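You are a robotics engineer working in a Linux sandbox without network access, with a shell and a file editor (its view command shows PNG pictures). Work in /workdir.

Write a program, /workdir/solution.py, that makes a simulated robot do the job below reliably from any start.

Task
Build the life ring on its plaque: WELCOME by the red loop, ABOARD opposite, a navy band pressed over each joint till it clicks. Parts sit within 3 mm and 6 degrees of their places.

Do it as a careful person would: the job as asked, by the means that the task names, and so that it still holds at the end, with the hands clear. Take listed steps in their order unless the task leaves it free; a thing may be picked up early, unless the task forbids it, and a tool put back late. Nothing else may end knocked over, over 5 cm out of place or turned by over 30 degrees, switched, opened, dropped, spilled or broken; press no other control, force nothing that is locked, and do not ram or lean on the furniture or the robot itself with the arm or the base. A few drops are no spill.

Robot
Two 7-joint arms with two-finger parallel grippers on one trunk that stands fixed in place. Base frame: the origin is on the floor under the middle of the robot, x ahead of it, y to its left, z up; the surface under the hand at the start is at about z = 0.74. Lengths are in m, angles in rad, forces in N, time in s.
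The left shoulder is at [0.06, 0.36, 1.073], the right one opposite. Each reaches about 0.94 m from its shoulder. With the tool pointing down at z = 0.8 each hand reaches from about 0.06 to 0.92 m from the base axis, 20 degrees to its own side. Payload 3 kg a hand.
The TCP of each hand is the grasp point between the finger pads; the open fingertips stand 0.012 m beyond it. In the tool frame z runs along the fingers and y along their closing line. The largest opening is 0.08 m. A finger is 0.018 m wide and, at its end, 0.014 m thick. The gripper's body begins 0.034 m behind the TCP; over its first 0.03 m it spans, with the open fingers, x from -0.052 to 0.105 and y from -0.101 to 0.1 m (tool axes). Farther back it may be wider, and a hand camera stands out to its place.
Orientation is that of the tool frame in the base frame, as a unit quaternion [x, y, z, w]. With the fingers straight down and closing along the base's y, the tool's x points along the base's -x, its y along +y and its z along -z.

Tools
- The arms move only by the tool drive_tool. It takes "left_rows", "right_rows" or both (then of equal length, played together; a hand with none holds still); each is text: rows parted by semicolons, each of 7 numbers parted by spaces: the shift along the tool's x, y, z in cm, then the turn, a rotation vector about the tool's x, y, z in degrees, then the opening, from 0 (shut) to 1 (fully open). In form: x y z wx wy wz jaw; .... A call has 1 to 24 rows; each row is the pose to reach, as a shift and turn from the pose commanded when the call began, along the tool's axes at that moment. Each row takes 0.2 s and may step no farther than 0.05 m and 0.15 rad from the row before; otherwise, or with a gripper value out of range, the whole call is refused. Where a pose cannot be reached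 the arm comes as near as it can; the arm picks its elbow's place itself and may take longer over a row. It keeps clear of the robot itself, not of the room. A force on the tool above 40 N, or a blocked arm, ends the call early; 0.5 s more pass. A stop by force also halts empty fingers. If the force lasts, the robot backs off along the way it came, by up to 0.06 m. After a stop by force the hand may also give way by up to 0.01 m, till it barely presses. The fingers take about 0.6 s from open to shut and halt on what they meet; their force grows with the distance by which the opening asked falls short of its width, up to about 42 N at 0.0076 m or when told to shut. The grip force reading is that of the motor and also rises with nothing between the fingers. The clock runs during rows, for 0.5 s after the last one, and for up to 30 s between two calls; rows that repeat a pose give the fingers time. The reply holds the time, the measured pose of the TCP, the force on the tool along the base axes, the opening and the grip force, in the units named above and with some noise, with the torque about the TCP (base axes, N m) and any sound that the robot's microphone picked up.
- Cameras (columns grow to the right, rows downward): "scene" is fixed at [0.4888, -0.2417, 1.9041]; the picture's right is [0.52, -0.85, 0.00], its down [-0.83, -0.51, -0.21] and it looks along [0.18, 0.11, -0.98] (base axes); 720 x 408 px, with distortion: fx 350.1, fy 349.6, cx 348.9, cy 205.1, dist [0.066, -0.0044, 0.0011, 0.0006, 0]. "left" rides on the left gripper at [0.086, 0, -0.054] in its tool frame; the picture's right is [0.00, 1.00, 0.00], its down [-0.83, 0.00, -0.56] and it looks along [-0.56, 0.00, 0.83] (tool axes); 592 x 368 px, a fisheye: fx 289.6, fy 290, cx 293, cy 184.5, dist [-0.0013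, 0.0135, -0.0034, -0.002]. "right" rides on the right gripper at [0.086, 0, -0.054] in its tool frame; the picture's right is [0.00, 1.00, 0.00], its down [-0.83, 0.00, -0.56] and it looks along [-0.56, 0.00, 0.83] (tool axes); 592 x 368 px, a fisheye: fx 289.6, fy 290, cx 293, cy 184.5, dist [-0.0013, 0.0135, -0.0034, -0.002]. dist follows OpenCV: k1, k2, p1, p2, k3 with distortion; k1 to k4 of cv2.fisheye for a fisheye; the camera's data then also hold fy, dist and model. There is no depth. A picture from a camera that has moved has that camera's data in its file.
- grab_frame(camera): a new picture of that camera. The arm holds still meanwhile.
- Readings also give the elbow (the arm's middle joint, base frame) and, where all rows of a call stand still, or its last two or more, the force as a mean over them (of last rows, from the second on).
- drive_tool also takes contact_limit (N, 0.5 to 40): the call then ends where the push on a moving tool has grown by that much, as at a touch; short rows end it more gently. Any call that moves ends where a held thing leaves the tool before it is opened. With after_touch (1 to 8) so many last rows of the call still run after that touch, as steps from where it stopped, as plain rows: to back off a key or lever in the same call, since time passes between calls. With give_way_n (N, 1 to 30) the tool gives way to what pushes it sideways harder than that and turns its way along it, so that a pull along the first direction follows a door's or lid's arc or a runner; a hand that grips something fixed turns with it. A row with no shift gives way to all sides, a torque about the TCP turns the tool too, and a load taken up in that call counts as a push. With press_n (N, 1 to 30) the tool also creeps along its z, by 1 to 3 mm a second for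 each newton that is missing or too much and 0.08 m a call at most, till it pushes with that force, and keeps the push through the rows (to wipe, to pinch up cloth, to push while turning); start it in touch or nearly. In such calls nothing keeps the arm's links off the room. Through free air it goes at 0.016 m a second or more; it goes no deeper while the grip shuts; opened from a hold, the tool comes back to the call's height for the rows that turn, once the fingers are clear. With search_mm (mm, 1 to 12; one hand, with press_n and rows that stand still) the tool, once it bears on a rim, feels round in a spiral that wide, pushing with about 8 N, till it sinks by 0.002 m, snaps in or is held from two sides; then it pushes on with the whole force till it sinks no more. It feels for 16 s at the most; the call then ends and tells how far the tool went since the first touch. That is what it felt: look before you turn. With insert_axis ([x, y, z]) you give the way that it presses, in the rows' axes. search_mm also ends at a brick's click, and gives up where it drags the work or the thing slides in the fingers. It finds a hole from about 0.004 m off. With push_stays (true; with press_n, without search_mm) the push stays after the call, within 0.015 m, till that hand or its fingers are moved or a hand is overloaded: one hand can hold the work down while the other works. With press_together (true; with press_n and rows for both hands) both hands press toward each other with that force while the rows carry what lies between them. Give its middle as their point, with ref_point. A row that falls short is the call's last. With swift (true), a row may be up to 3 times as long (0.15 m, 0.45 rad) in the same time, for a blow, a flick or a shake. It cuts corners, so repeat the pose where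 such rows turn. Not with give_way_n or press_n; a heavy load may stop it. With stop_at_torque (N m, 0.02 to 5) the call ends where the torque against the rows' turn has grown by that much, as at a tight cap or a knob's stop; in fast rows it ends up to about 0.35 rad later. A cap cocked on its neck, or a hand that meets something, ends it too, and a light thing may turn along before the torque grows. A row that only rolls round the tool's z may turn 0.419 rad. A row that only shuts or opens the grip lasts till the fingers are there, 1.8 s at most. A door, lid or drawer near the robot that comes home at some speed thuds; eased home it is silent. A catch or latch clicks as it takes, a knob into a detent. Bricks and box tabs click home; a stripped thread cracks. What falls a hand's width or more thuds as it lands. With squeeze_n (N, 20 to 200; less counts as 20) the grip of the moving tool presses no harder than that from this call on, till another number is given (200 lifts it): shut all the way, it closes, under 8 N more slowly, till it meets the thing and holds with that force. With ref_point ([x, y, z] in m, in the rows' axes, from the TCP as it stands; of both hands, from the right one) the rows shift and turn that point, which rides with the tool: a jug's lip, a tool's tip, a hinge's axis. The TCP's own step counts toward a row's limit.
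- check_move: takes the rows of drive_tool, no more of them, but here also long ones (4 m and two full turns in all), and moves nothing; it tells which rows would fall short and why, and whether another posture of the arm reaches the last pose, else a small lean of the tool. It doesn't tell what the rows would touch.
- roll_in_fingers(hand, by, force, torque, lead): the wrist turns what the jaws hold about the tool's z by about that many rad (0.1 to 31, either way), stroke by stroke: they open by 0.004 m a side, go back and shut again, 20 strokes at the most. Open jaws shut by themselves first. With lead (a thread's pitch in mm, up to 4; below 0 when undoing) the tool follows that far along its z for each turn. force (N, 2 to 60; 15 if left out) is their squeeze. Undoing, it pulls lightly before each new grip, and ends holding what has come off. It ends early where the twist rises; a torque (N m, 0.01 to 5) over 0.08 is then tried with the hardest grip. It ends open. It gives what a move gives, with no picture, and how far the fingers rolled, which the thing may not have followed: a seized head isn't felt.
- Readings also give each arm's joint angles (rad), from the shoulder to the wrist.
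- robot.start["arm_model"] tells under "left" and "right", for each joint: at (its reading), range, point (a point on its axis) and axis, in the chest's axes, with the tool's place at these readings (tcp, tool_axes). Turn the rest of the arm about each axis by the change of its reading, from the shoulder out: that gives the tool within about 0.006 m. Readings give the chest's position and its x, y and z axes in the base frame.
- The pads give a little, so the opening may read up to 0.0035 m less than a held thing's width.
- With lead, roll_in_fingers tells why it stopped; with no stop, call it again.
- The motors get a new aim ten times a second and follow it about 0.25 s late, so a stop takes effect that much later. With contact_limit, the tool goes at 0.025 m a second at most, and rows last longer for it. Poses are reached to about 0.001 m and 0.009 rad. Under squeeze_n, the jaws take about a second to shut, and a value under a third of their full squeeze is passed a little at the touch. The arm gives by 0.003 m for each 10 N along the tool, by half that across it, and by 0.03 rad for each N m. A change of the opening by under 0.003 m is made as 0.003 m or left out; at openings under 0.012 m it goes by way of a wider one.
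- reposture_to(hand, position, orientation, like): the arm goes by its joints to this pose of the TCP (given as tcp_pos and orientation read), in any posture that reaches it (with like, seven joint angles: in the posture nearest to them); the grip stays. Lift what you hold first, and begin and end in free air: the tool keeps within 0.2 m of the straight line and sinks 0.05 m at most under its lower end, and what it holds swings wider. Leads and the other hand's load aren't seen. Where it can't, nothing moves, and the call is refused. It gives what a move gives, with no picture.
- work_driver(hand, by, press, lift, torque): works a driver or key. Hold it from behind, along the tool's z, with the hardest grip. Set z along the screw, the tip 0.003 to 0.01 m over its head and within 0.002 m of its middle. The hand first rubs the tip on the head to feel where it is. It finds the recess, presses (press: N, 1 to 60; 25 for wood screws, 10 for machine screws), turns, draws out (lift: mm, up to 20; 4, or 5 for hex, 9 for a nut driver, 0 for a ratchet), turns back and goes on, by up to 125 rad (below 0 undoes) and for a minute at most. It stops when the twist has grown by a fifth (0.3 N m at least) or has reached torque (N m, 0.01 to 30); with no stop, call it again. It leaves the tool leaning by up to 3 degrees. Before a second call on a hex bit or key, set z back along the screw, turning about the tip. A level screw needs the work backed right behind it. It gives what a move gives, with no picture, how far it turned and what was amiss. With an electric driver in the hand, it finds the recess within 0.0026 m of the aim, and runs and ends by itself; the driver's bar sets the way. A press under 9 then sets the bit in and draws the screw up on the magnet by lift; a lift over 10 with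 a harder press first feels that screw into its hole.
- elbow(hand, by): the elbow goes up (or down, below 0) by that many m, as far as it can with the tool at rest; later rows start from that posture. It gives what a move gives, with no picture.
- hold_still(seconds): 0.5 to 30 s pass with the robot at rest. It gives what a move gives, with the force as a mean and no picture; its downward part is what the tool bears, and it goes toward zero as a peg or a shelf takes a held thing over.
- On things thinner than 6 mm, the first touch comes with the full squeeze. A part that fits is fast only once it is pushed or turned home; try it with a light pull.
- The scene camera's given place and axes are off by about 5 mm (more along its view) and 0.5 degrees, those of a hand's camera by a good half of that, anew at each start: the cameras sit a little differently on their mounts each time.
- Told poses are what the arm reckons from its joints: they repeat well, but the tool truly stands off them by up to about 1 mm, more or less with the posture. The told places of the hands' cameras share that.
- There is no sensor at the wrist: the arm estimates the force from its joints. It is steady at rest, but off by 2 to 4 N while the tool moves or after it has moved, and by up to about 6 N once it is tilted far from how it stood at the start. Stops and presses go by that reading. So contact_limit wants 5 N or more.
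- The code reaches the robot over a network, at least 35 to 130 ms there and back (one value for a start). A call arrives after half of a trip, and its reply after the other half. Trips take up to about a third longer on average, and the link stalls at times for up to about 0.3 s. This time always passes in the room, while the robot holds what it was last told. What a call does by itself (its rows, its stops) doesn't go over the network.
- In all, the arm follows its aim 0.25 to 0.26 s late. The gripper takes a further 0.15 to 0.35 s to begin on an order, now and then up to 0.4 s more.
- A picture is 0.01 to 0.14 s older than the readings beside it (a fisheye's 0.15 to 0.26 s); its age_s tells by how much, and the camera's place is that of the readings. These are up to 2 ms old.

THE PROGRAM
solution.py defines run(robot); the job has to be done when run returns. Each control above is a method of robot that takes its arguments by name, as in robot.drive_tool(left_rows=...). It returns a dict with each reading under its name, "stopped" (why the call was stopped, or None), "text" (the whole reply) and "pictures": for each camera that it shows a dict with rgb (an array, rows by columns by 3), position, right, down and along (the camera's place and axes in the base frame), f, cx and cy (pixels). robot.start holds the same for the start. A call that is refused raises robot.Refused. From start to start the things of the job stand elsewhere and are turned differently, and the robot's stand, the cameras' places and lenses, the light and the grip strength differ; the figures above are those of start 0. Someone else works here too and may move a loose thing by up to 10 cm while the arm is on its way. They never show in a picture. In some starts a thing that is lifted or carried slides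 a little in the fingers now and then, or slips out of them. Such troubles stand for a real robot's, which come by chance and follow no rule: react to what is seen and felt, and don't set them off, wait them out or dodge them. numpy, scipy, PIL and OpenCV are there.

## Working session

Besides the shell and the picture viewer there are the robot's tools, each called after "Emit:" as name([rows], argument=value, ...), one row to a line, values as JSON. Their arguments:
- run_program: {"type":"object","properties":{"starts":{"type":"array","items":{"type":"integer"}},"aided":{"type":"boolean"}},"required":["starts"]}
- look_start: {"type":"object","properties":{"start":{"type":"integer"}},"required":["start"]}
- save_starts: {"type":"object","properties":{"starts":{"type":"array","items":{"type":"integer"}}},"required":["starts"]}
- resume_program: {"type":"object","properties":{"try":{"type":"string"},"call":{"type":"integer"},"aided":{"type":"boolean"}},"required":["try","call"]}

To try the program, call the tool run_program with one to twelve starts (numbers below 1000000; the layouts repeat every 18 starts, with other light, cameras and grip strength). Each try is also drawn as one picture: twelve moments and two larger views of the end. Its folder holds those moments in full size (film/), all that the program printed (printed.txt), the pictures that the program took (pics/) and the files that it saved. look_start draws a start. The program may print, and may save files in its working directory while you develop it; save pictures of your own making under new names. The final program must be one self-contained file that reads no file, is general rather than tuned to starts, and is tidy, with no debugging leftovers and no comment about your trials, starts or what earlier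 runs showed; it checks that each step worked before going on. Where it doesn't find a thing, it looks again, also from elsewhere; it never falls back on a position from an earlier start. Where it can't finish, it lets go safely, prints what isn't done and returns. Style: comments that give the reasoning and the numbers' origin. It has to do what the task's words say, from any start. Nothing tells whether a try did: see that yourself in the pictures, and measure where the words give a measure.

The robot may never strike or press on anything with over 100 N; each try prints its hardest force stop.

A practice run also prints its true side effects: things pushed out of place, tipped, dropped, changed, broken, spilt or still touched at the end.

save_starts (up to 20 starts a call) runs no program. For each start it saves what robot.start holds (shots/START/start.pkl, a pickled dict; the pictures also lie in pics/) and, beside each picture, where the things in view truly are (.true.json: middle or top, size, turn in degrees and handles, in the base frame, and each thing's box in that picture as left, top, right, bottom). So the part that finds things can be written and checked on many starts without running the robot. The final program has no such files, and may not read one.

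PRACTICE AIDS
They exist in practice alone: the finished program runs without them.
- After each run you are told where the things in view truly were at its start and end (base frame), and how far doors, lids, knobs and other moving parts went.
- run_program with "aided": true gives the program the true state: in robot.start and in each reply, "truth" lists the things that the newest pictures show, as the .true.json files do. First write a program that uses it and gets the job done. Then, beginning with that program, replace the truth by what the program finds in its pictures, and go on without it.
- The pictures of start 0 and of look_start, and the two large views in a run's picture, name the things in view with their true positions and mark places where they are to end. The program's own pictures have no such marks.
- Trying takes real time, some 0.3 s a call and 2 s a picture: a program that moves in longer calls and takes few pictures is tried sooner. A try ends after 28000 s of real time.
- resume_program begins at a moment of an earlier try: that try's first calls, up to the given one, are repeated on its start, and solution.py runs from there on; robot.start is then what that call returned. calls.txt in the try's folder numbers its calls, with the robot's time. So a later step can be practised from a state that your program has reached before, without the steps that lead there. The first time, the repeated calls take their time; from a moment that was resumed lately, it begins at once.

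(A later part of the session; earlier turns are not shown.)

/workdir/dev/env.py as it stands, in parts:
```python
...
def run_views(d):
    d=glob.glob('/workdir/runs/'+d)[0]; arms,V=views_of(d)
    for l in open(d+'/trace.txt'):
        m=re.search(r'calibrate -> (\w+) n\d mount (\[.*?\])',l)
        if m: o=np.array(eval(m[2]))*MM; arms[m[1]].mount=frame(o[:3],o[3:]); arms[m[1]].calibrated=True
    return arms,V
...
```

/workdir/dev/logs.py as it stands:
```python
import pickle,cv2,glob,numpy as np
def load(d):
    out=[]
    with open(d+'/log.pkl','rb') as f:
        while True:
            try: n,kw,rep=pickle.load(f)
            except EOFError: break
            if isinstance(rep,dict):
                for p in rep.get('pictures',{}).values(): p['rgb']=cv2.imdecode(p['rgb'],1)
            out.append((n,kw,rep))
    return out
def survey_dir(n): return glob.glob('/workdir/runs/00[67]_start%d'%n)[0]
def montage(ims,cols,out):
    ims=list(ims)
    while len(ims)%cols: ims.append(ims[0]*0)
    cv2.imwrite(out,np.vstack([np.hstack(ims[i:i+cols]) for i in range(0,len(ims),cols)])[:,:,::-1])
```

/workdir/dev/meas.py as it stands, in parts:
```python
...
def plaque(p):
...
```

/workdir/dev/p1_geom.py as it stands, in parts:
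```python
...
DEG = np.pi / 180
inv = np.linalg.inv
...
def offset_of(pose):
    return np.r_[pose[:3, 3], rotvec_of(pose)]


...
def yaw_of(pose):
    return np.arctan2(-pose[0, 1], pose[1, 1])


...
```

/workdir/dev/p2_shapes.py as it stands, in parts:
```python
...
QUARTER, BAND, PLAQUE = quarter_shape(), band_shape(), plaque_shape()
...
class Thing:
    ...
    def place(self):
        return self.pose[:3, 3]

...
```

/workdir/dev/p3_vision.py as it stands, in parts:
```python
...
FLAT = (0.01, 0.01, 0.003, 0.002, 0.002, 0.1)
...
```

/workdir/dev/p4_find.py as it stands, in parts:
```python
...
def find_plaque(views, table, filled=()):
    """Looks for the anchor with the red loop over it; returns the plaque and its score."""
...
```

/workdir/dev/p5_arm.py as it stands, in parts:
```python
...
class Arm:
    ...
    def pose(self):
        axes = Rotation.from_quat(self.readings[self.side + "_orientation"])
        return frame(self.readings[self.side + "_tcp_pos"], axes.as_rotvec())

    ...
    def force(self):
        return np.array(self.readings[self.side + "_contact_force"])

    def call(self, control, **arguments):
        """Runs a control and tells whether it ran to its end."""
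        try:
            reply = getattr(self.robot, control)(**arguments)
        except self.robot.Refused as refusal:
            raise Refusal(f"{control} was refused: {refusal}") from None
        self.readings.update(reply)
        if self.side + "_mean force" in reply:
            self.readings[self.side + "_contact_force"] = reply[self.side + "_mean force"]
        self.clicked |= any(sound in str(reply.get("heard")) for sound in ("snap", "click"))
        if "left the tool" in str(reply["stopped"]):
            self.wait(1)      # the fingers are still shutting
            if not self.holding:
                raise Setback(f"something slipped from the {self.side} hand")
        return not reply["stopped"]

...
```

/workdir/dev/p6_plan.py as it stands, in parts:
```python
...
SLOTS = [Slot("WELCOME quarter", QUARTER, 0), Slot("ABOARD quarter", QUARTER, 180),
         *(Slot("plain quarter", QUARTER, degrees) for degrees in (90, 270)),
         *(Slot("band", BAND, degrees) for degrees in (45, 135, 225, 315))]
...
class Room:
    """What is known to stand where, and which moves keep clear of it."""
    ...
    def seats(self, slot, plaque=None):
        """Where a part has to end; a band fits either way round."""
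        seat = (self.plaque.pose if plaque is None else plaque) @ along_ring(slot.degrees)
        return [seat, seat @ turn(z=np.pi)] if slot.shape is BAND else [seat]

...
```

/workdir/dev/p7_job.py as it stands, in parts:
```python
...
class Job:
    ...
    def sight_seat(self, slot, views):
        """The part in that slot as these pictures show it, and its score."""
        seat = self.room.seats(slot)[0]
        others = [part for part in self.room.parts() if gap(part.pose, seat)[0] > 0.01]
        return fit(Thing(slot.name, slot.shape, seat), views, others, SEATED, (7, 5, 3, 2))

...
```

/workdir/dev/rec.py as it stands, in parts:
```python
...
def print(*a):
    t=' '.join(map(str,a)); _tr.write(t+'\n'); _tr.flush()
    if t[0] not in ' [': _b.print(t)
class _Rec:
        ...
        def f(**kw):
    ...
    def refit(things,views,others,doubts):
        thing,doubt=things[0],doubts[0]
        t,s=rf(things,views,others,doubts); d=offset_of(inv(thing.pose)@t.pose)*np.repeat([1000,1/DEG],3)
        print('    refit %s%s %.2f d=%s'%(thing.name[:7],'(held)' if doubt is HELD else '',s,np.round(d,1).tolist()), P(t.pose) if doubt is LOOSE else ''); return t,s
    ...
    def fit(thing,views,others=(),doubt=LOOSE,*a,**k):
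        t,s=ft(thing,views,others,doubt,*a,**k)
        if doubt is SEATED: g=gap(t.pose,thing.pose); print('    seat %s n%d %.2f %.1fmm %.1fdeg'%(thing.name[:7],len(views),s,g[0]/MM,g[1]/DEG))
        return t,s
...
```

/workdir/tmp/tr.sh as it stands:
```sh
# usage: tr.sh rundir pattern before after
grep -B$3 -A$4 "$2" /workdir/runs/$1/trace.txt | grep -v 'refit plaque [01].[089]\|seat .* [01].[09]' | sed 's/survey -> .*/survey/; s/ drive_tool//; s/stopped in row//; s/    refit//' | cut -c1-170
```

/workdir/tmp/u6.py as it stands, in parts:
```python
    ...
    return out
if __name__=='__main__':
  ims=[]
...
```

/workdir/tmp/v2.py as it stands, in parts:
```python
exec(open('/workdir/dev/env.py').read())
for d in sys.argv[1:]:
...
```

Emit:
run_program(starts=[38,39,40,41,42,43,44,45,46,47,48,49])

```text
start 38: the program ran to its end; ended at 763 s after 498 calls; force stops 0; side effects: none; picture: runs/023_start38/film.png
truly, at the start (base frame, m): round plaque middle [0.617, 0.066, 0.753], turned -87.0 degrees; welcome ring quarter middle [0.662, 0.473, 0.763], turned -118.0 degrees; aboard ring quarter middle [0.51, 0.479, 0.761], turned -120.0 degrees; plain ring quarter middle [0.692, -0.347, 0.763], turned -57.0 degrees; plain ring quarter middle [0.562, -0.349, 0.763], turned 89.0 degrees; navy band middle [0.755, 0.27, 0.761], turned -26.0 degrees; navy band middle [0.609, 0.254, 0.761], turned 61.0 degrees; navy band middle [0.74, -0.213, 0.765], turned 179.0 degrees; navy band middle [0.598, -0.141, 0.761], turned -84.0 degrees; life ring parts board middle [0.646, -0.303, 0.744], turned -94.0 degrees; life ring parts board middle [0.639, 0.399, 0.744], turned -93.0 degrees
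truly, at the end (base frame, m): round plaque middle [0.612, 0.065, 0.753], turned -87.0 degrees; welcome ring quarter middle [0.672, 0.069, 0.768], turned -87.0 degrees; aboard ring quarter middle [0.517, 0.06, 0.768], turned 93.0 degrees; plain ring quarter middle [0.589, 0.142, 0.768], turned 4.0 degrees; plain ring quarter middle [0.598, -0.014, 0.768], turned -177.0 degrees; navy band middle [0.53, 0.122, 0.77], turned -86.0 degrees; navy band middle [0.652, 0.13, 0.77], turned 3.0 degrees; navy band middle [0.535, 0.0, 0.77], turned 3.0 degrees; navy band middle [0.659, 0.006, 0.77], turned -88.0 degrees; life ring parts board middle [0.646, -0.303, 0.744], turned -94.0 degrees; life ring parts board middle [0.639, 0.399, 0.744], turned -93.0 degrees; shredded paper tuft middle [0.328, -0.716, 0.983], turned -60.0 degrees
truly, parts that move: left small pail handle turns from 0 (shut) to 266 (open) degrees: -0 at the start, -0 to -0 on the way, -0 at the end
Looking again: something slipped from the left hand.
Looking again: something slipped from the left hand.
Looking again: something slipped from the left hand.
Looking again: something slipped from the left hand.
Looking again: something slipped from the right hand.
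The life ring is built, and all its parts were seen in their places.

start 39: the program ran to its end; ended at 1047 s after 637 calls; force stops 0; side effects: none; picture: runs/023_start39/film.png
truly, at the start (base frame, m): round plaque middle [0.667, -0.03, 0.753], turned 87.0 degrees; welcome ring quarter middle [0.867, 0.427, 0.763], turned -104.0 degrees; aboard ring quarter middle [0.676, 0.384, 0.763], turned -30.0 degrees; plain ring quarter middle [0.83, -0.505, 0.763], turned -21.0 degrees; plain ring quarter middle [0.673, -0.502, 0.763], turned 78.0 degrees; navy band middle [0.843, 0.164, 0.765], turned -167.0 degrees; navy band middle [0.66, 0.194, 0.761], turned -92.0 degrees; navy band middle [0.809, -0.363, 0.765], turned 0.0 degrees; navy band middle [0.687, -0.246, 0.761], turned -14.0 degrees; life ring parts board middle [0.777, 0.289, 0.744], turned -90.0 degrees; life ring parts board middle [0.741, -0.407, 0.744], turned -86.0 degrees
truly, at the end (base frame, m): round plaque middle [0.621, 0.007, 0.753], turned 29.0 degrees; welcome ring quarter middle [0.592, 0.06, 0.768], turned 28.0 degrees; aboard ring quarter middle [0.667, -0.078, 0.768], turned -151.0 degrees; plain ring quarter middle [0.7, 0.028, 0.768], turned -61.0 degrees; plain ring quarter middle [0.561, -0.046, 0.768], turned 118.0 degrees; navy band middle [0.843, 0.164, 0.765], turned -167.0 degrees; navy band middle [0.655, 0.074, 0.77], turned -151.0 degrees; navy band middle [0.759, -0.089, 0.756], turned 11.0 degrees; navy band middle [0.605, -0.093, 0.77], turned 29.0 degrees; life ring parts board middle [0.741, -0.407, 0.744], turned -86.0 degrees
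Looking again: the plaque is not where it was seen.
Looking again: something slipped from the right hand.
Looking again: something slipped from the right hand.
Looking again: something slipped from the right hand.
Looking again: the band had to be pushed clear.
Looking again: the band had to be pushed clear.
Looking again: the band had to be pushed clear.
Looking again: the band had to be pushed clear.
Looking again: the band had to be pushed clear.
Looking again: the band had to be pushed clear.
Looking again: the band had to be pushed clear.
Looking again: the band had to be pushed clear.
Looking again: the band had to be pushed clear.
Not done: band at 45 degrees, band at 225 degrees (the band had to be pushed clear).

start 40: the program ran to its end; ended at 592 s after 396 calls; force stops 0; side effects: none; picture: runs/023_start40/film.png
truly, at the start (base frame, m): round plaque middle [0.752, -0.043, 0.753], turned -88.0 degrees; welcome ring quarter middle [0.858, 0.324, 0.763], turned -22.0 degrees; aboard ring quarter middle [0.667, 0.393, 0.763], turned 77.0 degrees; plain ring quarter middle [0.858, -0.469, 0.763], turned -99.0 degrees; plain ring quarter middle [0.693, -0.435, 0.763], turned -2.0 degrees; navy band middle [0.835, 0.192, 0.761], turned -83.0 degrees; navy band middle [0.677, 0.267, 0.765], turned -100.0 degrees; navy band middle [0.849, -0.264, 0.765], turned -44.0 degrees; navy band middle [0.723, -0.304, 0.765], turned 169.0 degrees; life ring parts board middle [0.756, 0.35, 0.744], turned -92.0 degrees
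truly, at the end (base frame, m): round plaque middle [0.747, -0.039, 0.753], turned -86.0 degrees; welcome ring quarter middle [0.807, -0.035, 0.768], turned -87.0 degrees; aboard ring quarter middle [0.651, -0.046, 0.768], turned 93.0 degrees; plain ring quarter middle [0.724, 0.038, 0.768], turned 4.0 degrees; plain ring quarter middle [0.733, -0.119, 0.768], turned -177.0 degrees; navy band middle [0.664, 0.017, 0.77], turned 93.0 degrees; navy band middle [0.787, 0.026, 0.77], turned -175.0 degrees; navy band middle [0.671, -0.106, 0.77], turned -176.0 degrees; navy band middle [0.794, -0.098, 0.77], turned -88.0 degrees; life ring parts board middle [0.756, 0.35, 0.744], turned -92.0 degrees
Looking again: the plain quarter is not where it was seen.
The life ring is built, and all its parts were seen in their places.

start 41: the program ran to its end; ended at 481 s after 315 calls; force stops 0; side effects: none; picture: runs/023_start41/film.png
truly, at the start (base frame, m): round plaque middle [0.647, 0.059, 0.753], turned -88.0 degrees; welcome ring quarter middle [0.78, 0.457, 0.763], turned 132.0 degrees; aboard ring quarter middle [0.599, 0.46, 0.763], turned 143.0 degrees; plain ring quarter middle [0.785, -0.372, 0.763], turned -125.0 degrees; plain ring quarter middle [0.603, -0.418, 0.763], turned -153.0 degrees; navy band middle [0.726, 0.325, 0.765], turned -58.0 degrees; navy band middle [0.582, 0.274, 0.761], turned 110.0 degrees; navy band middle [0.81, -0.187, 0.761], turned 161.0 degrees; navy band middle [0.596, -0.129, 0.761], turned -159.0 degrees; life ring parts board middle [0.699, -0.274, 0.744], turned -87.0 degrees; life ring parts board middle [0.703, 0.418, 0.744], turned -93.0 degrees
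truly, at the end (base frame, m): round plaque middle [0.643, 0.054, 0.753], turned -90.0 degrees; welcome ring quarter middle [0.703, 0.054, 0.768], turned -90.0 degrees; aboard ring quarter middle [0.547, 0.054, 0.768], turned 91.0 degrees; plain ring quarter middle [0.624, 0.132, 0.768], turned 1.0 degrees; plain ring quarter middle [0.625, -0.025, 0.768], turned 179.0 degrees; navy band middle [0.563, 0.116, 0.77], turned 90.0 degrees; navy band middle [0.686, 0.116, 0.77], turned -179.0 degrees; navy band middle [0.687, -0.008, 0.77], turned -91.0 degrees; navy band middle [0.563, -0.007, 0.77], turned 0.0 degrees; life ring parts board middle [0.699, -0.274, 0.744], turned -87.0 degrees; life ring parts board middle [0.703, 0.418, 0.744], turned -93.0 degrees
The life ring is built, and all its parts were seen in their places.

start 42: the program ran to its end; ended at 493 s after 318 calls; force stops 0; side effects: none; picture: runs/023_start42/film.png
truly, at the start (base frame, m): round plaque middle [0.718, 0.03, 0.753], turned -77.0 degrees; welcome ring quarter middle [0.836, 0.519, 0.763], turned 45.0 degrees; aboard ring quarter middle [0.655, 0.471, 0.763], turned -49.0 degrees; plain ring quarter middle [0.839, -0.407, 0.761], turned 129.0 degrees; plain ring quarter middle [0.629, -0.44, 0.763], turned -94.0 degrees; navy band middle [0.749, 0.261, 0.765], turned -161.0 degrees; navy band middle [0.629, 0.276, 0.761], turned 146.0 degrees; navy band middle [0.706, -0.177, 0.761], turned -173.0 degrees; navy band middle [0.632, -0.183, 0.761], turned -177.0 degrees; life ring parts board middle [0.697, -0.329, 0.744], turned -83.0 degrees; life ring parts board middle [0.73, 0.369, 0.744], turned -89.0 degrees
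truly, at the end (base frame, m): round plaque middle [0.631, 0.061, 0.753], turned -78.0 degrees; welcome ring quarter middle [0.689, 0.074, 0.768], turned -78.0 degrees; aboard ring quarter middle [0.537, 0.042, 0.768], turned 103.0 degrees; plain ring quarter middle [0.595, 0.134, 0.768], turned 12.0 degrees; plain ring quarter middle [0.629, -0.019, 0.768], turned -169.0 degrees; navy band middle [0.539, 0.106, 0.77], turned 102.0 degrees; navy band middle [0.659, 0.131, 0.77], turned -168.0 degrees; navy band middle [0.686, 0.01, 0.77], turned -78.0 degrees; navy band middle [0.565, -0.015, 0.77], turned 12.0 degrees; life ring parts board middle [0.697, -0.329, 0.744], turned -83.0 degrees; life ring parts board middle [0.731, 0.369, 0.744], turned -89.0 degrees
truly, parts that move: left small pail handle turns from 0 (shut) to 266 (open) degrees: -0 at the start, -0 to -0 on the way, -0 at the end
Looking again: the plaque is not where it was seen.
The life ring is built, and all its parts were seen in their places.

start 43: the program ran to its end; ended at 495 s after 321 calls; force stops 0; side effects: none; picture: runs/023_start43/film.png
truly, at the start (base frame, m): round plaque middle [0.699, 0.006, 0.753], turned -97.0 degrees; welcome ring quarter middle [0.792, 0.416, 0.763], turned -87.0 degrees; aboard ring quarter middle [0.655, 0.456, 0.763], turned 35.0 degrees; plain ring quarter middle [0.854, -0.447, 0.763], turned 81.0 degrees; plain ring quarter middle [0.673, -0.406, 0.763], turned 93.0 degrees; navy band middle [0.794, 0.261, 0.765], turned -132.0 degrees; navy band middle [0.642, 0.247, 0.765], turned -60.0 degrees; navy band middle [0.849, -0.304, 0.765], turned 108.0 degrees; navy band middle [0.715, -0.232, 0.765],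 turned -142.0 degrees; life ring parts board middle [0.729, 0.353, 0.744], turned -87.0 degrees; life ring parts board middle [0.754, -0.332, 0.744], turned -97.0 degrees; leaflet middle [1.008, 0.022, 0.873], turned -90.0 degrees
truly, at the end (base frame, m): round plaque middle [0.696, 0.006, 0.753], turned -97.0 degrees; welcome ring quarter middle [0.756, -0.001, 0.768], turned -98.0 degrees; aboard ring quarter middle [0.601, 0.018, 0.768], turned 83.0 degrees; plain ring quarter middle [0.688, 0.087, 0.768], turned -7.0 degrees; plain ring quarter middle [0.667, -0.07, 0.768], turned 172.0 degrees; navy band middle [0.747, 0.062, 0.77], turned 173.0 degrees; navy band middle [0.625, 0.077, 0.77], turned 82.0 degrees; navy band middle [0.608, -0.045, 0.77], turned 172.0 degrees; navy band middle [0.731, -0.06, 0.77], turned -99.0 degrees; life ring parts board middle [0.729, 0.353, 0.744], turned -87.0 degrees; life ring parts board middle [0.754, -0.332, 0.744], turned -97.0 degrees
Looking again: the band is not where it was seen.
The life ring is built, and all its parts were seen in their places.

start 44: the program ran to its end; ended at 422 s after 262 calls; force stops 0; side effects: none; picture: runs/023_start44/film.png
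truly, at the start (base frame, m): round plaque middle [0.598, 0.056, 0.753], turned -88.0 degrees; welcome ring quarter middle [0.674, 0.53, 0.763], turned 100.0 degrees; aboard ring quarter middle [0.528, 0.512, 0.763], turned 94.0 degrees; plain ring quarter middle [0.655, -0.418, 0.763], turned 96.0 degrees; plain ring quarter middle [0.535, -0.409, 0.763], turned -69.0 degrees; navy band middle [0.7, 0.376, 0.765], turned -62.0 degrees; navy band middle [0.543, 0.273, 0.765], turned -47.0 degrees; navy band middle [0.737, -0.148, 0.761], turned -48.0 degrees; navy band middle [0.517, -0.172, 0.765], turned -138.0 degrees; life ring parts board middle [0.607, 0.421, 0.744], turned -76.0 degrees; life ring parts board middle [0.613, -0.283, 0.744], turned -88.0 degrees; leaflet middle [0.901, 0.127, 0.873], turned -92.0 degrees
truly, at the end (base frame, m): round plaque middle [0.596, 0.054, 0.753], turned -88.0 degrees; welcome ring quarter middle [0.657, 0.056, 0.768], turned -88.0 degrees; aboard ring quarter middle [0.5, 0.051, 0.768], turned 90.0 degrees; plain ring quarter middle [0.576, 0.131, 0.768], turned 2.0 degrees; plain ring quarter middle [0.58, -0.026, 0.768], turned -178.0 degrees; navy band middle [0.639, 0.117, 0.77], turned -179.0 degrees; navy band middle [0.516, 0.113, 0.77], turned 89.0 degrees; navy band middle [0.642, -0.006, 0.77], turned -89.0 degrees; navy band middle [0.517, -0.011, 0.77], turned 1.0 degrees; life ring parts board middle [0.613, -0.283, 0.744], turned -88.0 degrees; life ring parts board middle [0.607, 0.421, 0.744], turned -76.0 degrees
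truly, parts that move: left small pail handle turns from 0 (shut) to 266 (open) degrees: -0 at the start, -0 to -0 on the way, -0 at the end
The life ring is built, and all its parts were seen in their places.

start 45: the program ran to its end; ended at 779 s after 508 calls; force stops 1, the hardest at 40 N; side effects: none; picture: runs/023_start45/film.png
truly, at the start (base frame, m): round plaque middle [0.738, 0.007, 0.753], turned 92.0 degrees; welcome ring quarter middle [0.844, 0.44, 0.763], turned -69.0 degrees; aboard ring quarter middle [0.68, 0.441, 0.763], turned 68.0 degrees; plain ring quarter middle [0.81, -0.434, 0.763], turned 140.0 degrees; plain ring quarter middle [0.68, -0.448, 0.763], turned 92.0 degrees; navy band middle [0.895, 0.321, 0.765], turned 99.0 degrees; navy band middle [0.762, 0.326, 0.765], turned -137.0 degrees; navy band middle [0.847, -0.271, 0.761], turned 142.0 degrees; navy band middle [0.662, -0.246, 0.765], turned -124.0 degrees; life ring parts board middle [0.729, -0.315, 0.744], turned -91.0 degrees; life ring parts board middle [0.769, 0.367, 0.744], turned -68.0 degrees
truly, at the end (base frame, m): round plaque middle [0.752, 0.055, 0.753], turned 83.0 degrees; welcome ring quarter middle [0.691, 0.061, 0.768], turned 83.0 degrees; aboard ring quarter middle [0.847, 0.044, 0.768], turned -99.0 degrees; plain ring quarter middle [0.78, 0.131, 0.768], turned -5.0 degrees; plain ring quarter middle [0.76, -0.025, 0.768], turned 174.0 degrees; navy band middle [0.716, 0.121, 0.77], turned -98.0 degrees; navy band middle [0.84, 0.108, 0.77], turned 175.0 degrees; navy band middle [0.822, -0.015, 0.77], turned -101.0 degrees; navy band middle [0.7, -0.001, 0.77], turned -6.0 degrees; life ring parts board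 middle [0.729, -0.315, 0.744], turned -91.0 degrees
truly, parts that move: left small pail handle turns from 0 (shut) to 266 (open) degrees: -0 at the start, -0 to -0 on the way, -0 at the end
Looking again: the plaque is not where it was seen.
Looking again: something slipped from the left hand.
Looking again: the fingers missed the plaque.
The life ring is built, and all its parts were seen in their places.

start 46: the program ran to its end; ended at 548 s after 368 calls; force stops 0; side effects: none; picture: runs/023_start46/film.png
truly, at the start (base frame, m): round plaque middle [0.668, -0.031, 0.753], turned 94.0 degrees; welcome ring quarter middle [0.799, 0.359, 0.762], turned 30.0 degrees; aboard ring quarter middle [0.557, 0.395, 0.763], turned 3.0 degrees; plain ring quarter middle [0.775, -0.452, 0.763], turned -151.0 degrees; plain ring quarter middle [0.596, -0.396, 0.763], turned -155.0 degrees; navy band middle [0.758, 0.168, 0.761], turned -79.0 degrees; navy band middle [0.594, 0.296, 0.765], turned 86.0 degrees; navy band middle [0.808, -0.315, 0.761], turned -22.0 degrees; navy band middle [0.673, -0.236, 0.765], turned 86.0 degrees; life ring parts board middle [0.665, 0.326, 0.744], turned -97.0 degrees; life ring parts board middle [0.691, -0.36, 0.744], turned -93.0 degrees; leaflet middle [0.939, 0.003, 0.873], turned -90.0 degrees
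truly, at the end (base frame, m): round plaque middle [0.661, -0.033, 0.753], turned 98.0 degrees; welcome ring quarter middle [0.601, -0.041, 0.768], turned 99.0 degrees; aboard ring quarter middle [0.756, -0.019, 0.768], turned -81.0 degrees; plain ring quarter middle [0.666, 0.048, 0.768], turned 8.0 degrees; plain ring quarter middle [0.691, -0.108, 0.768], turned -173.0 degrees; navy band middle [0.73, 0.04, 0.77], turned -172.0 degrees; navy band middle [0.608, 0.023, 0.77], turned -81.0 degrees; navy band middle [0.627, -0.099, 0.77], turned -173.0 degrees; navy band middle [0.75, -0.083, 0.77], turned 99.0 degrees; life ring parts board middle [0.665, 0.326, 0.744], turned -97.0 degrees; life ring parts board middle [0.691, -0.36, 0.744], turned -93.0 degrees
Looking again: the band is not where it was seen.
The life ring is built, and all its parts were seen in their places.

start 47: the program ran to its end; ended at 435 s after 288 calls; force stops 0; side effects: none; picture: runs/023_start47/film.png
truly, at the start (base frame, m): round plaque middle [0.608, 0.043, 0.753], turned 98.0 degrees; welcome ring quarter middle [0.826, 0.5, 0.762], turned -161.0 degrees; aboard ring quarter middle [0.611, 0.339, 0.763], turned -3.0 degrees; plain ring quarter middle [0.818, -0.339, 0.763], turned -86.0 degrees; plain ring quarter middle [0.676, -0.35, 0.763], turned 16.0 degrees; navy band middle [0.787, 0.332, 0.765], turned -50.0 degrees; navy band middle [0.664, 0.25, 0.765], turned 63.0 degrees; navy band middle [0.766, -0.187, 0.765], turned -3.0 degrees; navy band middle [0.626, -0.218, 0.761], turned 9.0 degrees; life ring parts board middle [0.749, -0.283, 0.744], turned -86.0 degrees; life ring parts board middle [0.696, 0.385, 0.744], turned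 -91.0 degrees
truly, at the end (base frame, m): round plaque middle [0.603, 0.04, 0.753], turned 96.0 degrees; welcome ring quarter middle [0.543, 0.033, 0.768], turned 97.0 degrees; aboard ring quarter middle [0.699, 0.051, 0.768], turned -85.0 degrees; plain ring quarter middle [0.613, 0.12, 0.768], turned 7.0 degrees; plain ring quarter middle [0.63, -0.037, 0.768], turned -173.0 degrees; navy band middle [0.553, 0.096, 0.77], turned 96.0 degrees; navy band middle [0.677, 0.112, 0.77], turned 7.0 degrees; navy band middle [0.689, -0.012, 0.77], turned 94.0 degrees; navy band middle [0.567, -0.027, 0.77], turned -173.0 degrees; life ring parts board middle [0.696, 0.385, 0.744], turned -91.0 degrees; shredded paper tuft middle [0.428, -0.716, 0.983], turned -60.0 degrees; life ring parts board middle [0.749, -0.283, 0.744], turned -86.0 degrees; left small pail handle middle [0.447, -0.758, 0.929], turned to -0.0 degrees (shut 0.0, open 266.0); shredded paper tuft middle [0.349, -0.761, 0.983], turned -60.0 degrees; small lavender pinwheel middle [0.411, -0.779, 1.032], turned -60.0 degrees
truly, parts that move: left small pail handle turns from 0 (shut) to 266 (open) degrees: -0 at the start, -0 to -0 on the way, -0 at the end
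The life ring is built, and all its parts were seen in their places.

start 48: the program ran to its end; ended at 458 s after 312 calls; force stops 0; side effects: none; picture: runs/023_start48/film.png
truly, at the start (base frame, m): round plaque middle [0.691, 0.043, 0.753], turned -87.0 degrees; welcome ring quarter middle [0.826, 0.495, 0.763], turned 173.0 degrees; aboard ring quarter middle [0.709, 0.428, 0.763], turned 171.0 degrees; plain ring quarter middle [0.789, -0.405, 0.763], turned 46.0 degrees; plain ring quarter middle [0.629, -0.332, 0.763], turned 62.0 degrees; navy band middle [0.765, 0.251, 0.761], turned 63.0 degrees; navy band middle [0.635, 0.325, 0.765], turned 17.0 degrees; navy band middle [0.822, -0.147, 0.765], turned -167.0 degrees; navy band middle [0.603, -0.162, 0.761], turned -34.0 degrees; life ring parts board middle [0.715, -0.275, 0.744], turned -90.0 degrees; life ring parts board middle [0.7, 0.414, 0.744], turned -104.0 degrees
truly, at the end (base frame, m): round plaque middle [0.686, 0.041, 0.753], turned -88.0 degrees; welcome ring quarter middle [0.746, 0.043, 0.768], turned -88.0 degrees; aboard ring quarter middle [0.59, 0.038, 0.768], turned 92.0 degrees; plain ring quarter middle [0.664, 0.119, 0.768], turned 2.0 degrees; plain ring quarter middle [0.67, -0.038, 0.768], turned -179.0 degrees; navy band middle [0.604, 0.101, 0.77], turned -88.0 degrees; navy band middle [0.727, 0.105, 0.77], turned 2.0 degrees; navy band middle [0.731, -0.019, 0.77], turned -89.0 degrees; navy band middle [0.608, -0.023, 0.77], turned -178.0 degrees; life ring parts board middle [0.7, 0.414, 0.744], turned -104.0 degrees; life ring parts board middle [0.715, -0.275, 0.744], turned -90.0 degrees; left small pail handle middle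 [0.447, -0.758, 0.929], turned to -0.0 degrees (shut 0.0, open 266.0)
truly, parts that move: left small pail handle turns from 0 (shut) to 266 (open) degrees: -0 at the start, -0 to -0 on the way, -0 at the end
The life ring is built, and all its parts were seen in their places.

start 49: the program ran to its end; ended at 575 s after 374 calls; force stops 0; side effects: none; picture: runs/023_start49/film.png
truly, at the start (base frame, m): round plaque middle [0.743, 0.056, 0.753], turned -95.0 degrees; welcome ring quarter middle [0.88, 0.55, 0.763], turned -68.0 degrees; aboard ring quarter middle [0.715, 0.477, 0.763], turned -32.0 degrees; plain ring quarter middle [0.881, -0.348, 0.763], turned -124.0 degrees; plain ring quarter middle [0.686, -0.435, 0.763], turned 72.0 degrees; navy band middle [0.818, 0.264, 0.765], turned -22.0 degrees; navy band middle [0.653, 0.362, 0.761], turned -28.0 degrees; navy band middle [0.805, -0.22, 0.765], turned -12.0 degrees; navy band middle [0.692, -0.151, 0.765], turned -1.0 degrees; life ring parts board middle [0.784, -0.29, 0.744], turned -91.0 degrees; life ring parts board middle [0.782, 0.413, 0.744], turned -93.0 degrees
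truly, at the end (base frame, m): round plaque middle [0.673, 0.098, 0.753], turned -97.0 degrees; welcome ring quarter middle [0.732, 0.09, 0.768], turned -97.0 degrees; aboard ring quarter middle [0.577, 0.112, 0.768], turned 84.0 degrees; plain ring quarter middle [0.664, 0.179, 0.768], turned -9.0 degrees; plain ring quarter middle [0.644, 0.023, 0.768], turned 171.0 degrees; navy band middle [0.6, 0.171, 0.77], turned -97.0 degrees; navy band middle [0.723, 0.153, 0.77], turned -9.0 degrees; navy band middle [0.586, 0.049, 0.77], turned 171.0 degrees; navy band middle [0.707, 0.031, 0.77], turned 82.0 degrees; shredded paper tuft middle [0.478, -0.716, 0.983], turned -60.0 degrees; shredded paper tuft middle [0.399, -0.761, 0.983], turned -60.0 degrees; left small pail handle middle [0.497, -0.758, 0.929], turned to -0.0 degrees (shut 0.0, open 266.0)
truly, parts that move: left small pail handle turns from 0 (shut) to 266 (open) degrees: -0 at the start, -0 to -0 on the way, -0 at the end
Looking again: the plaque is not where it was seen.
The life ring is built, and all its parts were seen in their places.
```

```bash
cd /workdir
sh tmp/tr.sh 023_start39 'pushed clear' 7 0 | head -42; echo; sh tmp/tr.sh 023_start45 'missed the' 8 3; grep "seat.* n3" runs/023_start45/trace.txt | tail -8
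```

```text
 band(held) 1.00 d=[0.5, -0.4, -0.1, 0.3, 0.0, 0.2] 
[342 534s] fit_part right band  225
  [343 537s reposture_to] stopped (right hand): the held thing left the tool 
Looking again: something slipped from the right hand.
[372 574s] survey
[372 574s] nudge right band cost 0.0  
 band 0.98 d=[0.9, 0.5, -2.1, -0.3, 0.6, -0.3] [760.0, -89.8, 773.6] [9.4, -0.0, -34.7]
Looking again: the band had to be pushed clear.
[404 628s] survey
[404 628s] nudge right band cost 0.0  
 band 0.95 d=[0.4, 1.4, -2.2, 1.4, 1.0, 0.2] [760.0, -89.7, 773.8] [9.4, -0.0, -34.6]
Looking again: the band had to be pushed clear.
[436 683s] survey
[436 683s] nudge right band cost 0.0  
 band 0.94 d=[1.4, -0.0, -1.2, 0.0, 0.2, -0.3] [759.3, -89.9, 772.6] [8.6, 0.0, -34.7]
Looking again: the band had to be pushed clear.
[468 737s] survey
[468 737s] nudge right band cost 0.0  
 band 0.93 d=[0.7, 0.8, -0.6, -0.0, -0.6, 0.6] [759.4, -90.0, 772.8] [8.5, -0.0, -34.9]
Looking again: the band had to be pushed clear.
[500 793s] survey
[500 793s] nudge right band cost 0.0  
 band 0.94 d=[1.0, 0.5, -1.3, 0.5, -0.2, -0.6] [759.7, -89.8, 772.8] [8.5, -0.2, -34.6]
Looking again: the band had to be pushed clear.
[532 850s] survey
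[532 850s] nudge right band cost 0.0  
 band 0.94 d=[1.0, 0.3, -0.4, -1.3, 0.1, 0.3] [759.3, -89.9, 772.8] [8.8, 0.0, -34.8]
Looking again: the band had to be pushed clear.
[564 907s] survey
[564 907s] nudge right band cost 0.0  
 band 0.96 d=[0.8, -0.2, -2.1, -0.4, 1.3, -0.5] [760.0, -90.0, 773.6] [9.5, -0.1, -34.6]
Looking again: the band had to be pushed clear.
[596 960s] survey
[596 960s] nudge right band cost 0.0  
 band 0.95 d=[1.0, 1.1, -2.4, 0.2, 1.1, 0.8] [760.1, -89.5, 773.5] [9.4, 0.1, -34.6]
Looking again: the band had to be pushed clear.
[628 1016s] survey
[628 1016s] nudge right band cost 0.0  
 band 0.95 d=[1.1, 0.1, -1.0, 0.1, -0.2, -0.7] [759.7, -89.8, 772.4] [8.4, -0.1, -34.7]
Looking again: the band had to be pushed clear.
Not done: band at 45 degrees, band at 225 degrees (the band had to be pushed clear).

  [384 605s]  {'heard': 'snap'}
    seat band n1 0.80 0.7mm 0.8deg
[388 610s] slide_plaque [765.7, 48.7, 755.8] [-0.1, 0.1, -179.8]
[388 610s] take_hold left plaque cost 0.0 
  [396 622s]  1 (left hand): the force on the tool passed its limit at 40 N (the readings are from after the stop) 
Looking again: the fingers missed the plaque.
[425 657s] survey
[425 657s] slide_plaque [765.7, 48.6, 755.7] [-0.1, 0.1, -179.8]
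[425 657s] take_hold left plaque cost 0.0 
    seat WELCOME n3 1.00 1.1mm 0.5deg
    seat ABOARD  n3 0.99 1.4mm 0.9deg
    seat plain q n3 1.00 0.8mm 0.7deg
    seat plain q n3 1.00 1.5mm 0.8deg
    seat band n3 0.98 0.9mm 1.1deg
    seat band n3 0.99 1.5mm 1.5deg
    seat band n3 0.93 2.7mm 3.8deg
    seat band n3 0.97 1.3mm 0.8deg
```

```bash
cd /workdir; cat > tmp/acc.py <<'E'
exec(open('/workdir/dev/env.py').read())
def measure(W,filled):
    P,s=find_plaque(W,0.74,filled); room=Room([]); room.plaque=P; room.filled=list(filled)
    for _ in range(2): room.plaque,s=fit(room.plaque,W,room.seated,FLAT,(4,3,2))
    job=Job.__new__(Job); job.room=room; out=[]
    for slot in filled:
        p,sc=job.sight_seat(slot,W); o=offset_of(inv(room.seats(slot)[0])@p.pose)*np.repeat([1000,1/DEG],3); out.append(o)
    return np.array(out),room.plaque
if __name__=='__main__':
  for d in sorted(glob.glob('/workdir/runs/'+sys.argv[1])):
    if 'Not done' in open(d+'/printed.txt').read(): continue
    arms,V=run_views(d.split('/')[-1]); o,P=measure(V[-3:],SLOTS)
    print(d[-2:],'%4.0f'%(yaw_of(P.pose)/DEG),' | '.join('%4.1f %4.1f %4.1f'%(x[0],x[1],x[5]) for x in o))
E
python3 tmp/acc.py '019_*' > tmp/o1 & python3 tmp/acc.py '023_*' > tmp/o2; wait; cat tmp/o1 tmp/o2
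```

```text
26    1  0.2 -0.4  0.2 |  0.7  0.1 -0.0 |  0.1 -0.0  0.0 |  0.6  0.0 -0.0 | -0.7 -0.7 -0.2 | -0.1 -0.4 -0.3 | -0.1 -0.1 -0.0 | -0.2  0.7  0.2
27  177 -0.1  0.8 -0.4 |  0.1  1.6 -0.8 | -0.1 -0.5  0.2 |  0.3 -1.4  0.7 |  0.0 -1.3  0.3 | -2.3 -1.0 -2.0 |  1.3  0.1  0.8 | -1.2 -1.0 -0.9
28 -171 -0.1 -0.7  0.4 |  0.1 -0.9  0.4 |  0.2  1.4 -0.7 |  0.9  0.3 -0.1 | -1.9  0.1 -0.5 |  0.6  0.8  0.8 | -0.5  0.9 -0.6 |  0.6 -0.5  0.1
29 -175  0.5  0.8 -0.4 |  0.2  1.7 -0.8 |  0.1 -0.9  0.4 |  0.2 -1.5  0.8 |  0.7 -0.3  0.9 | -2.6 -0.5 -2.7 |  1.3  0.0  1.8 | -1.1  0.4 -0.9
30    3 -0.4  0.2 -0.1 | -0.5  0.4 -0.2 |  0.1 -0.5  0.2 |  0.5  0.5 -0.2 | -0.5  0.4  0.6 | -1.0 -0.4 -0.4 | -1.0 -1.4 -1.1 | -0.6 -0.2 -0.4
31   -8 -0.4 -0.6  0.4 |  0.1 -1.4  0.7 |  0.3  1.4 -0.7 |  0.3  0.8 -0.4 | -2.2 -0.2 -1.5 |  1.3 -0.1  0.9 | -1.3 -1.2 -1.9 | -0.2 -0.8 -0.1
32    2 -0.4  0.5 -0.3 | -0.5  1.0 -0.5 |  0.0 -0.7  0.3 |  0.3 -0.2  0.1 |  0.0  0.6  1.1 | -1.9  0.2 -0.4 | -0.2 -0.4 -0.7 | -1.4 -0.8 -1.7
33   -9 -0.3 -0.5  0.3 | -0.1 -1.3  0.7 |  0.6  0.8 -0.4 |  0.1  0.7 -0.4 | -1.0  0.6 -0.4 |  1.2 -0.2  0.3 | -1.4 -1.3 -1.6 | -0.5 -0.7 -0.6
36 -176 -0.2 -0.8  0.4 | -0.2 -1.1  0.6 |  0.0  1.4 -0.7 | -0.4  1.0 -0.5 | -2.1 -0.1 -0.8 |  0.7 -0.4  0.5 | -2.0 -0.2 -1.5 |  0.3 -0.4  0.8
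37   -4 -0.5 -0.3  0.1 | -0.6 -0.3  0.2 | -0.1  0.4 -0.2 |  0.2  0.5 -0.3 | -1.0  0.3  0.6 | -0.2 -1.0  0.5 | -0.7 -1.2 -0.4 | -0.5 -1.2 -1.2
38    3 -0.6  0.2 -0.1 | -0.7  0.3 -0.2 | -0.1 -0.1  0.0 |  0.2  0.0 -0.0 | -0.8  0.5  0.2 | -1.2 -0.5  0.5 | -0.7 -1.2 -0.8 | -1.2 -0.3 -0.7
40    4 -0.2  0.4 -0.2 | -0.3  1.0 -0.5 | -0.2 -0.6  0.3 |  0.1 -0.1  0.0 |  0.0  0.2  0.9 | -1.9 -0.2 -0.7 | -0.2 -0.5  0.0 | -1.3 -0.5 -1.5
41    0 -0.4 -0.2  0.1 | -0.4 -0.6  0.3 |  0.1  0.1 -0.1 |  0.1  0.7 -0.4 | -0.6  0.6  0.5 | -0.1 -0.7 -0.3 | -1.0 -1.1 -0.7 | -0.9 -0.5 -1.0
42   12 -0.5 -0.3  0.2 | -0.3 -0.8  0.4 | -0.1  0.3 -0.1 |  0.3  0.8 -0.4 | -1.2  0.4 -0.7 |  0.0 -0.7  0.1 | -1.1 -1.0 -0.2 | -0.8 -0.5 -0.5
43   -8 -0.0  0.3 -0.2 | -0.9  0.4 -0.2 |  0.2 -0.2  0.1 |  0.3 -0.1  0.0 | -0.3  0.3  0.6 | -1.5  0.0 -0.4 | -0.4 -0.7 -0.8 | -1.2  0.1 -1.1
44    2  0.3 -0.2  0.1 |  0.3  1.2 -0.6 | -0.2 -0.6  0.3 |  0.7 -0.4  0.2 | -0.2 -0.4 -0.2 | -1.8 -0.8 -2.1 |  0.5  0.1 -0.7 | -0.3  0.7 -0.2
45  173  0.2  0.8 -0.4 |  0.1  1.4 -0.7 | -0.0 -0.5  0.2 |  0.4 -1.4  0.7 |  0.1 -0.9  0.8 | -2.5 -0.9 -3.8 |  1.5 -0.1  1.3 | -1.1  0.2 -0.7
46 -171  0.2 -0.9  0.4 |  0.1 -0.8  0.4 |  0.2  1.5 -0.7 |  0.2  0.6 -0.3 | -2.0  0.0 -0.7 |  0.7 -0.1  0.2 | -1.1  0.4  0.0 |  0.7 -0.4  0.6
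47 -173 -0.2  0.4 -0.3 |  0.5  0.7 -0.4 |  0.8 -0.1  0.1 |  0.4 -1.2  0.6 |  0.2  0.2 -0.2 | -1.3 -0.1 -2.0 |  0.9  0.1  0.8 | -1.0  0.3 -0.1
48    2 -0.4  0.2 -0.1 | -0.6 -0.4  0.2 |  0.3 -0.2  0.1 |  0.1  0.4 -0.2 | -0.4  0.7  0.2 | -0.1 -1.2 -0.2 | -1.0 -1.4 -0.4 | -1.0 -0.4 -0.8
49   -8 -0.6 -0.6  0.3 | -0.0 -1.5  0.8 |  0.2  1.5 -0.7 |  0.3  0.9 -0.5 | -2.3 -0.2 -1.1 |  1.4 -0.1  0.5 | -1.2 -1.5 -1.2 | -0.4 -1.0 -0.6
```

```bash
cd /workdir; cat > tmp/acc2.py <<'E'
exec(open('/workdir/dev/env.py').read())
d=sys.argv[1]; arms,V=run_views(d); tr=open('/workdir/runs/'+d+'/trace.txt').read()
fits=[(int(m[1]),m[2],int(m[3])) for m in re.finditer(r'\[(\d+) \d+s\] fit_part (\w+) band  (\d+)',tr)]
snaps=[int(m[1]) for m in re.finditer(r'\[(\d+) \d+s drive_tool\].*snap',tr)]
L=load('/workdir/runs/'+d)
filled=SLOTS[:4]; room=Room([]); job=Job.__new__(Job); job.room=room
def show(W,tag):
    room.filled=list(filled); room.plaque,s=find_plaque(W,0.74,filled) if room.plaque is None else refit([room.plaque],W,room.seated,[FLAT]); out=[]
    for slot in filled:
        p,sc=job.sight_seat(slot,W); o=offset_of(inv(room.seats(slot)[0])@p.pose)*np.repeat([1000,1/DEG],3)
        out.append('%d: %4.1f %4.1f'%(slot.degrees,o[0],o[5]-o[1]/1.536) if slot.shape is QUARTER else 'B%d: %4.1f %4.1f %4.1f'%(slot.degrees,o[0],o[1],o[5]))
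    print(tag,[v.n for v in W],np.round(room.plaque.place[:2]*1000,1),'%.1f'%(yaw_of(room.plaque.pose)/DEG),' | '.join(out))
for sn in snaps:
    n,side,deg=[f for f in fits if f[0]<sn][-1]
    show([v for v in V if v.n<sn][-2:],'before')
    for i in (sn-1,sn,sn+1,sn+2): r=L[i][2]; print('     ',i,side,deg,r[side+'_tcp_pos'],r.get(side+'_mean force',r[side+'_contact_force']),r[side+'_torque'])
    filled=filled+[s for s in SLOTS if s.degrees==deg]
    show([v for v in V if v.n>sn][:1],'after ')
room.plaque=None; show(V[-3:],'end')
E
python3 tmp/acc2.py 023_start45 > tmp/o1 & python3 tmp/acc2.py 023_start49 > tmp/o2; wait; cat tmp/o1 tmp/o2
```

```text
before [278, 281] [620.5   8.7] -167.0 0: -1.0 -0.9 | 180:  0.3 -0.1 | 90:  0.1  0.2 | 270: -0.9  0.7
      283 right 45 [0.5738, -0.0648, 0.7755] [1.15, 0.34, 3.93] [0.15, 0.05, 0.06]
      284 right 45 [0.575, -0.0638, 0.7737] [-7.13, -3.7, 26.26] [0.02, 0.03, 0.0]
      285 right 45 [0.5744, -0.0648, 0.7738] [0.84, 1.03, 1.82] [0.13, -0.12, 0.04]
      286 right 45 [0.5743, -0.0648, 0.7738] [0.57, 0.75, 1.01] [0.14, -0.03, 0.04]
after  [288] [620.3   9.4] -167.2 0: -1.2 -0.9 | 180: -0.0  0.1 | 90:  0.2  0.1 | 270:  1.9  1.1 | B45: -0.7 -0.4  0.1
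before [302, 305] [620.3   9. ] -167.2 0: -0.6 -0.3 | 180: -0.1 -0.2 | 90:  0.8 -0.3 | 270:  0.7  0.5 | B45: -0.5 -0.1  0.5
      307 left 225 [0.6676, 0.0829, 0.7759] [-1.73, -0.06, 1.77] [0.08, -0.07, 0.06]
      308 left 225 [0.6679, 0.0823, 0.7742] [-11.57, 4.66, 26.01] [0.12, 0.09, 0.16]
      309 left 225 [0.6679, 0.0822, 0.7743] [-2.22, 0.17, 5.47] [0.03, -0.14, 0.17]
      310 left 225 [0.6678, 0.0821, 0.7743] [-0.86, -0.05, 0.13] [0.05, -0.04, 0.14]
after  [312] [620.2   8.8] -167.2 0: -0.7 -0.1 | 180:  0.5 -0.5 | 90: -0.6 -0.1 | 270: -0.3  0.5 | B45: -0.5 -0.2  0.2 | B225: -0.6 -1.3 -0.3
before [340, 343] [620.5   9.5] -167.3 0: -0.3 -0.8 | 180:  0.1  0.3 | 90:  0.4 -0.3 | 270: -0.5  0.2 | B45: -0.5 -0.3  1.0 | B225:  0.2 -0.7  0.1
      345 right 135 [0.6954, -0.0378, 0.7754] [0.15, -0.67, 2.73] [0.07, -0.07, 0.11]
      346 right 135 [0.6966, -0.0374, 0.7739] [-9.97, -5.47, 25.54] [0.15, 0.06, 0.17]
      347 right 135 [0.6965, -0.0374, 0.774] [0.47, -1.18, 6.85] [0.23, -0.16, 0.12]
      348 right 135 [0.6963, -0.0375, 0.774] [-0.09, -0.04, 0.25] [0.16, -0.22, 0.09]
after  [350] [620.5   9.6] -167.3 0: -0.7 -0.7 | 180: -0.5  2.2 | 90:  0.7 -0.7 | 270: -1.6 -0.7 | B45: -0.9  0.2  0.1 | B225: -0.0  0.1 -0.3 | B135:  1.0  1.4 -0.2
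before [378, 381] [620.3   8.8] -167.4 0: -0.2 -0.4 | 180: -0.4  0.9 | 90:  1.1 -0.3 | 270: -0.7 -0.4 | B45: -0.5  0.6 -0.0 | B225: -1.8 -1.6  0.1 | B135:  1.4  1.1 -0.2
      383 left 315 [0.5465, 0.0571, 0.7759] [-2.52, -0.06, 2.51] [0.23, -0.24, 0.08]
      384 left 315 [0.5471, 0.0563, 0.7745] [-8.8, 3.98, 26.3] [0.42, 0.07, 0.06]
      385 left 315 [0.5467, 0.0567, 0.7749] [-1.07, -1.86, 0.11] [0.26, -0.08, 0.08]
      386 left 315 [0.5467, 0.0569, 0.7748] [-1.25, -1.22, -0.58] [0.24, -0.04, 0.07]
after  [388] [620.5   8.9] -167.4 0: -0.6  0.8 | 180: -0.6  1.0 | 90: -0.8 -0.8 | 270: -0.5 -0.8 | B45: -1.2  0.4 -0.1 | B225: -1.5  0.0  0.1 | B135:  1.1  1.3 -0.0 | B315: -0.4 -0.5  0.1
end [501, 504, 507] [769.3  52.6] 173.3 0:  0.3 -1.1 | 180: -0.0 -1.5 | 90:  0.3  0.6 | 270:  0.1  1.5 | B45:  0.4 -0.7  0.9 | B225:  1.2 -0.2  1.3 | B135: -2.4 -1.1 -3.8 | B315: -1.3  0.5 -0.7
before [257, 260] [585.1  67.1] 8.1 0: -0.4  0.3 | 180: -0.8 -0.2 | 90:  0.1 -0.2 | 270:  0.1  0.3
      262 left 45 [0.6379, 0.1374, 0.7787] [-0.74, -0.41, 2.12] [-0.01, -0.25, 0.12]
      263 left 45 [0.6393, 0.1364, 0.7741] [-6.82, 3.21, 25.24] [0.24, 0.1, 0.22]
      264 left 45 [0.6382, 0.1366, 0.7745] [0.2, 1.0, 4.94] [-0.07, -0.14, 0.14]
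      265 left 45 [0.6382, 0.1366, 0.7745] [0.47, 1.86, 1.08] [-0.05, -0.07, 0.12]
after  [267] [585.5  66.6] 8.0 0: -0.3 -0.7 | 180: -1.0  0.1 | 90:  0.6  0.2 | 270: -0.4  0.3 | B45: -0.3 -0.2 -0.2
before [281, 284] [585.2  66.9] 7.9 0: -0.1 -0.2 | 180: -0.5  0.1 | 90:  0.4 -0.1 | 270: -0.1  0.2 | B45: -0.8  0.2 -0.1
      286 right 315 [0.6549, 0.0134, 0.7747] [0.3, -1.5, 2.9] [0.09, -0.04, 0.02]
      287 right 315 [0.656, 0.014, 0.7733] [-8.69, -8.15, 25.94] [0.07, 0.07, 0.03]
      288 right 315 [0.6556, 0.0137, 0.7733] [1.64, -1.38, 6.13] [0.1, -0.04, -0.06]
      289 right 315 [0.6555, 0.0137, 0.7733] [1.53, -1.87, 1.17] [0.09, 0.02, -0.05]
after  [291] [585.   66.8] 8.0 0: -0.4  1.1 | 180: -0.9 -0.1 | 90: -0.5 -0.4 | 270:  0.3 -0.2 | B45: -0.5  0.6 -0.2 | B315:  0.0  0.1  0.1
before [304, 307] [585.3  66.5] 8.2 0:  0.3 -0.1 | 180: -1.3 -0.1 | 90:  0.6 -0.3 | 270:  0.2 -0.2 | B45: -0.4  0.3 -0.8 | B315: -0.5 -0.2 -0.5
      309 right 225 [0.5316, -0.003, 0.7748] [-0.87, -0.76, 3.24] [0.09, -0.03, -0.05]
      310 right 225 [0.5323, -0.0023, 0.7735] [-7.49, -6.6, 26.65] [-0.01, -0.1, -0.11]
      311 right 225 [0.5319, -0.0032, 0.7732] [0.8, -1.23, 1.96] [0.12, -0.07, 0.01]
      312 right 225 [0.5319, -0.0032, 0.7732] [0.53, -1.28, 1.29] [0.11, -0.01, -0.02]
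after  [314] [585.5  66.6] 8.1 0: -0.6 -0.0 | 180: -0.4 -1.0 | 90: -0.8 -1.4 | 270:  0.1  0.6 | B45: -0.1  0.4 -0.7 | B315: -0.8 -0.2 -0.5 | B225: -0.1 -0.7 -0.1
before [328, 331] [585.4  66.6] 8.0 0: -0.4  0.7 | 180: -0.8 -0.3 | 90:  0.1 -0.4 | 270:  1.9  0.4 | B45: -1.3 -1.3 -0.1 | B315:  0.9 -0.7 -0.1 | B225:  0.9  0.0  0.0
      333 left 135 [0.5141, 0.1186, 0.7745] [-1.48, -0.52, 4.36] [0.24, -0.14, 0.17]
      334 left 135 [0.5148, 0.1183, 0.7726] [-7.4, 3.02, 26.55] [0.37, 0.01, 0.17]
      335 left 135 [0.514, 0.1185, 0.773] [1.19, 0.18, -1.83] [0.34, -0.3, 0.18]
      336 left 135 [0.514, 0.1185, 0.773] [-0.47, -0.16, -1.11] [0.22, -0.18, 0.15]
after  [338] [585.2  66.9] 7.9 0: -0.6  0.3 | 180: -0.1  1.4 | 90:  0.1 -0.5 | 270: -0.6 -0.3 | B45: -1.1  0.0 -0.1 | B315:  0.7 -0.5  0.1 | B225:  0.3 -0.1 -0.4 | B135:  0.5  1.1  0.2
end [366, 369, 372] [654.6 100.8] -7.7 0: -0.6  0.8 | 180: -0.0  1.6 | 90: -0.0 -1.7 | 270:  0.5 -1.1 | B45: -2.4 -0.1 -0.9 | B315: -0.2 -0.9 -0.4 | B225: -1.1 -1.1 -1.1 | B135:  1.2  0.3  0.6
```

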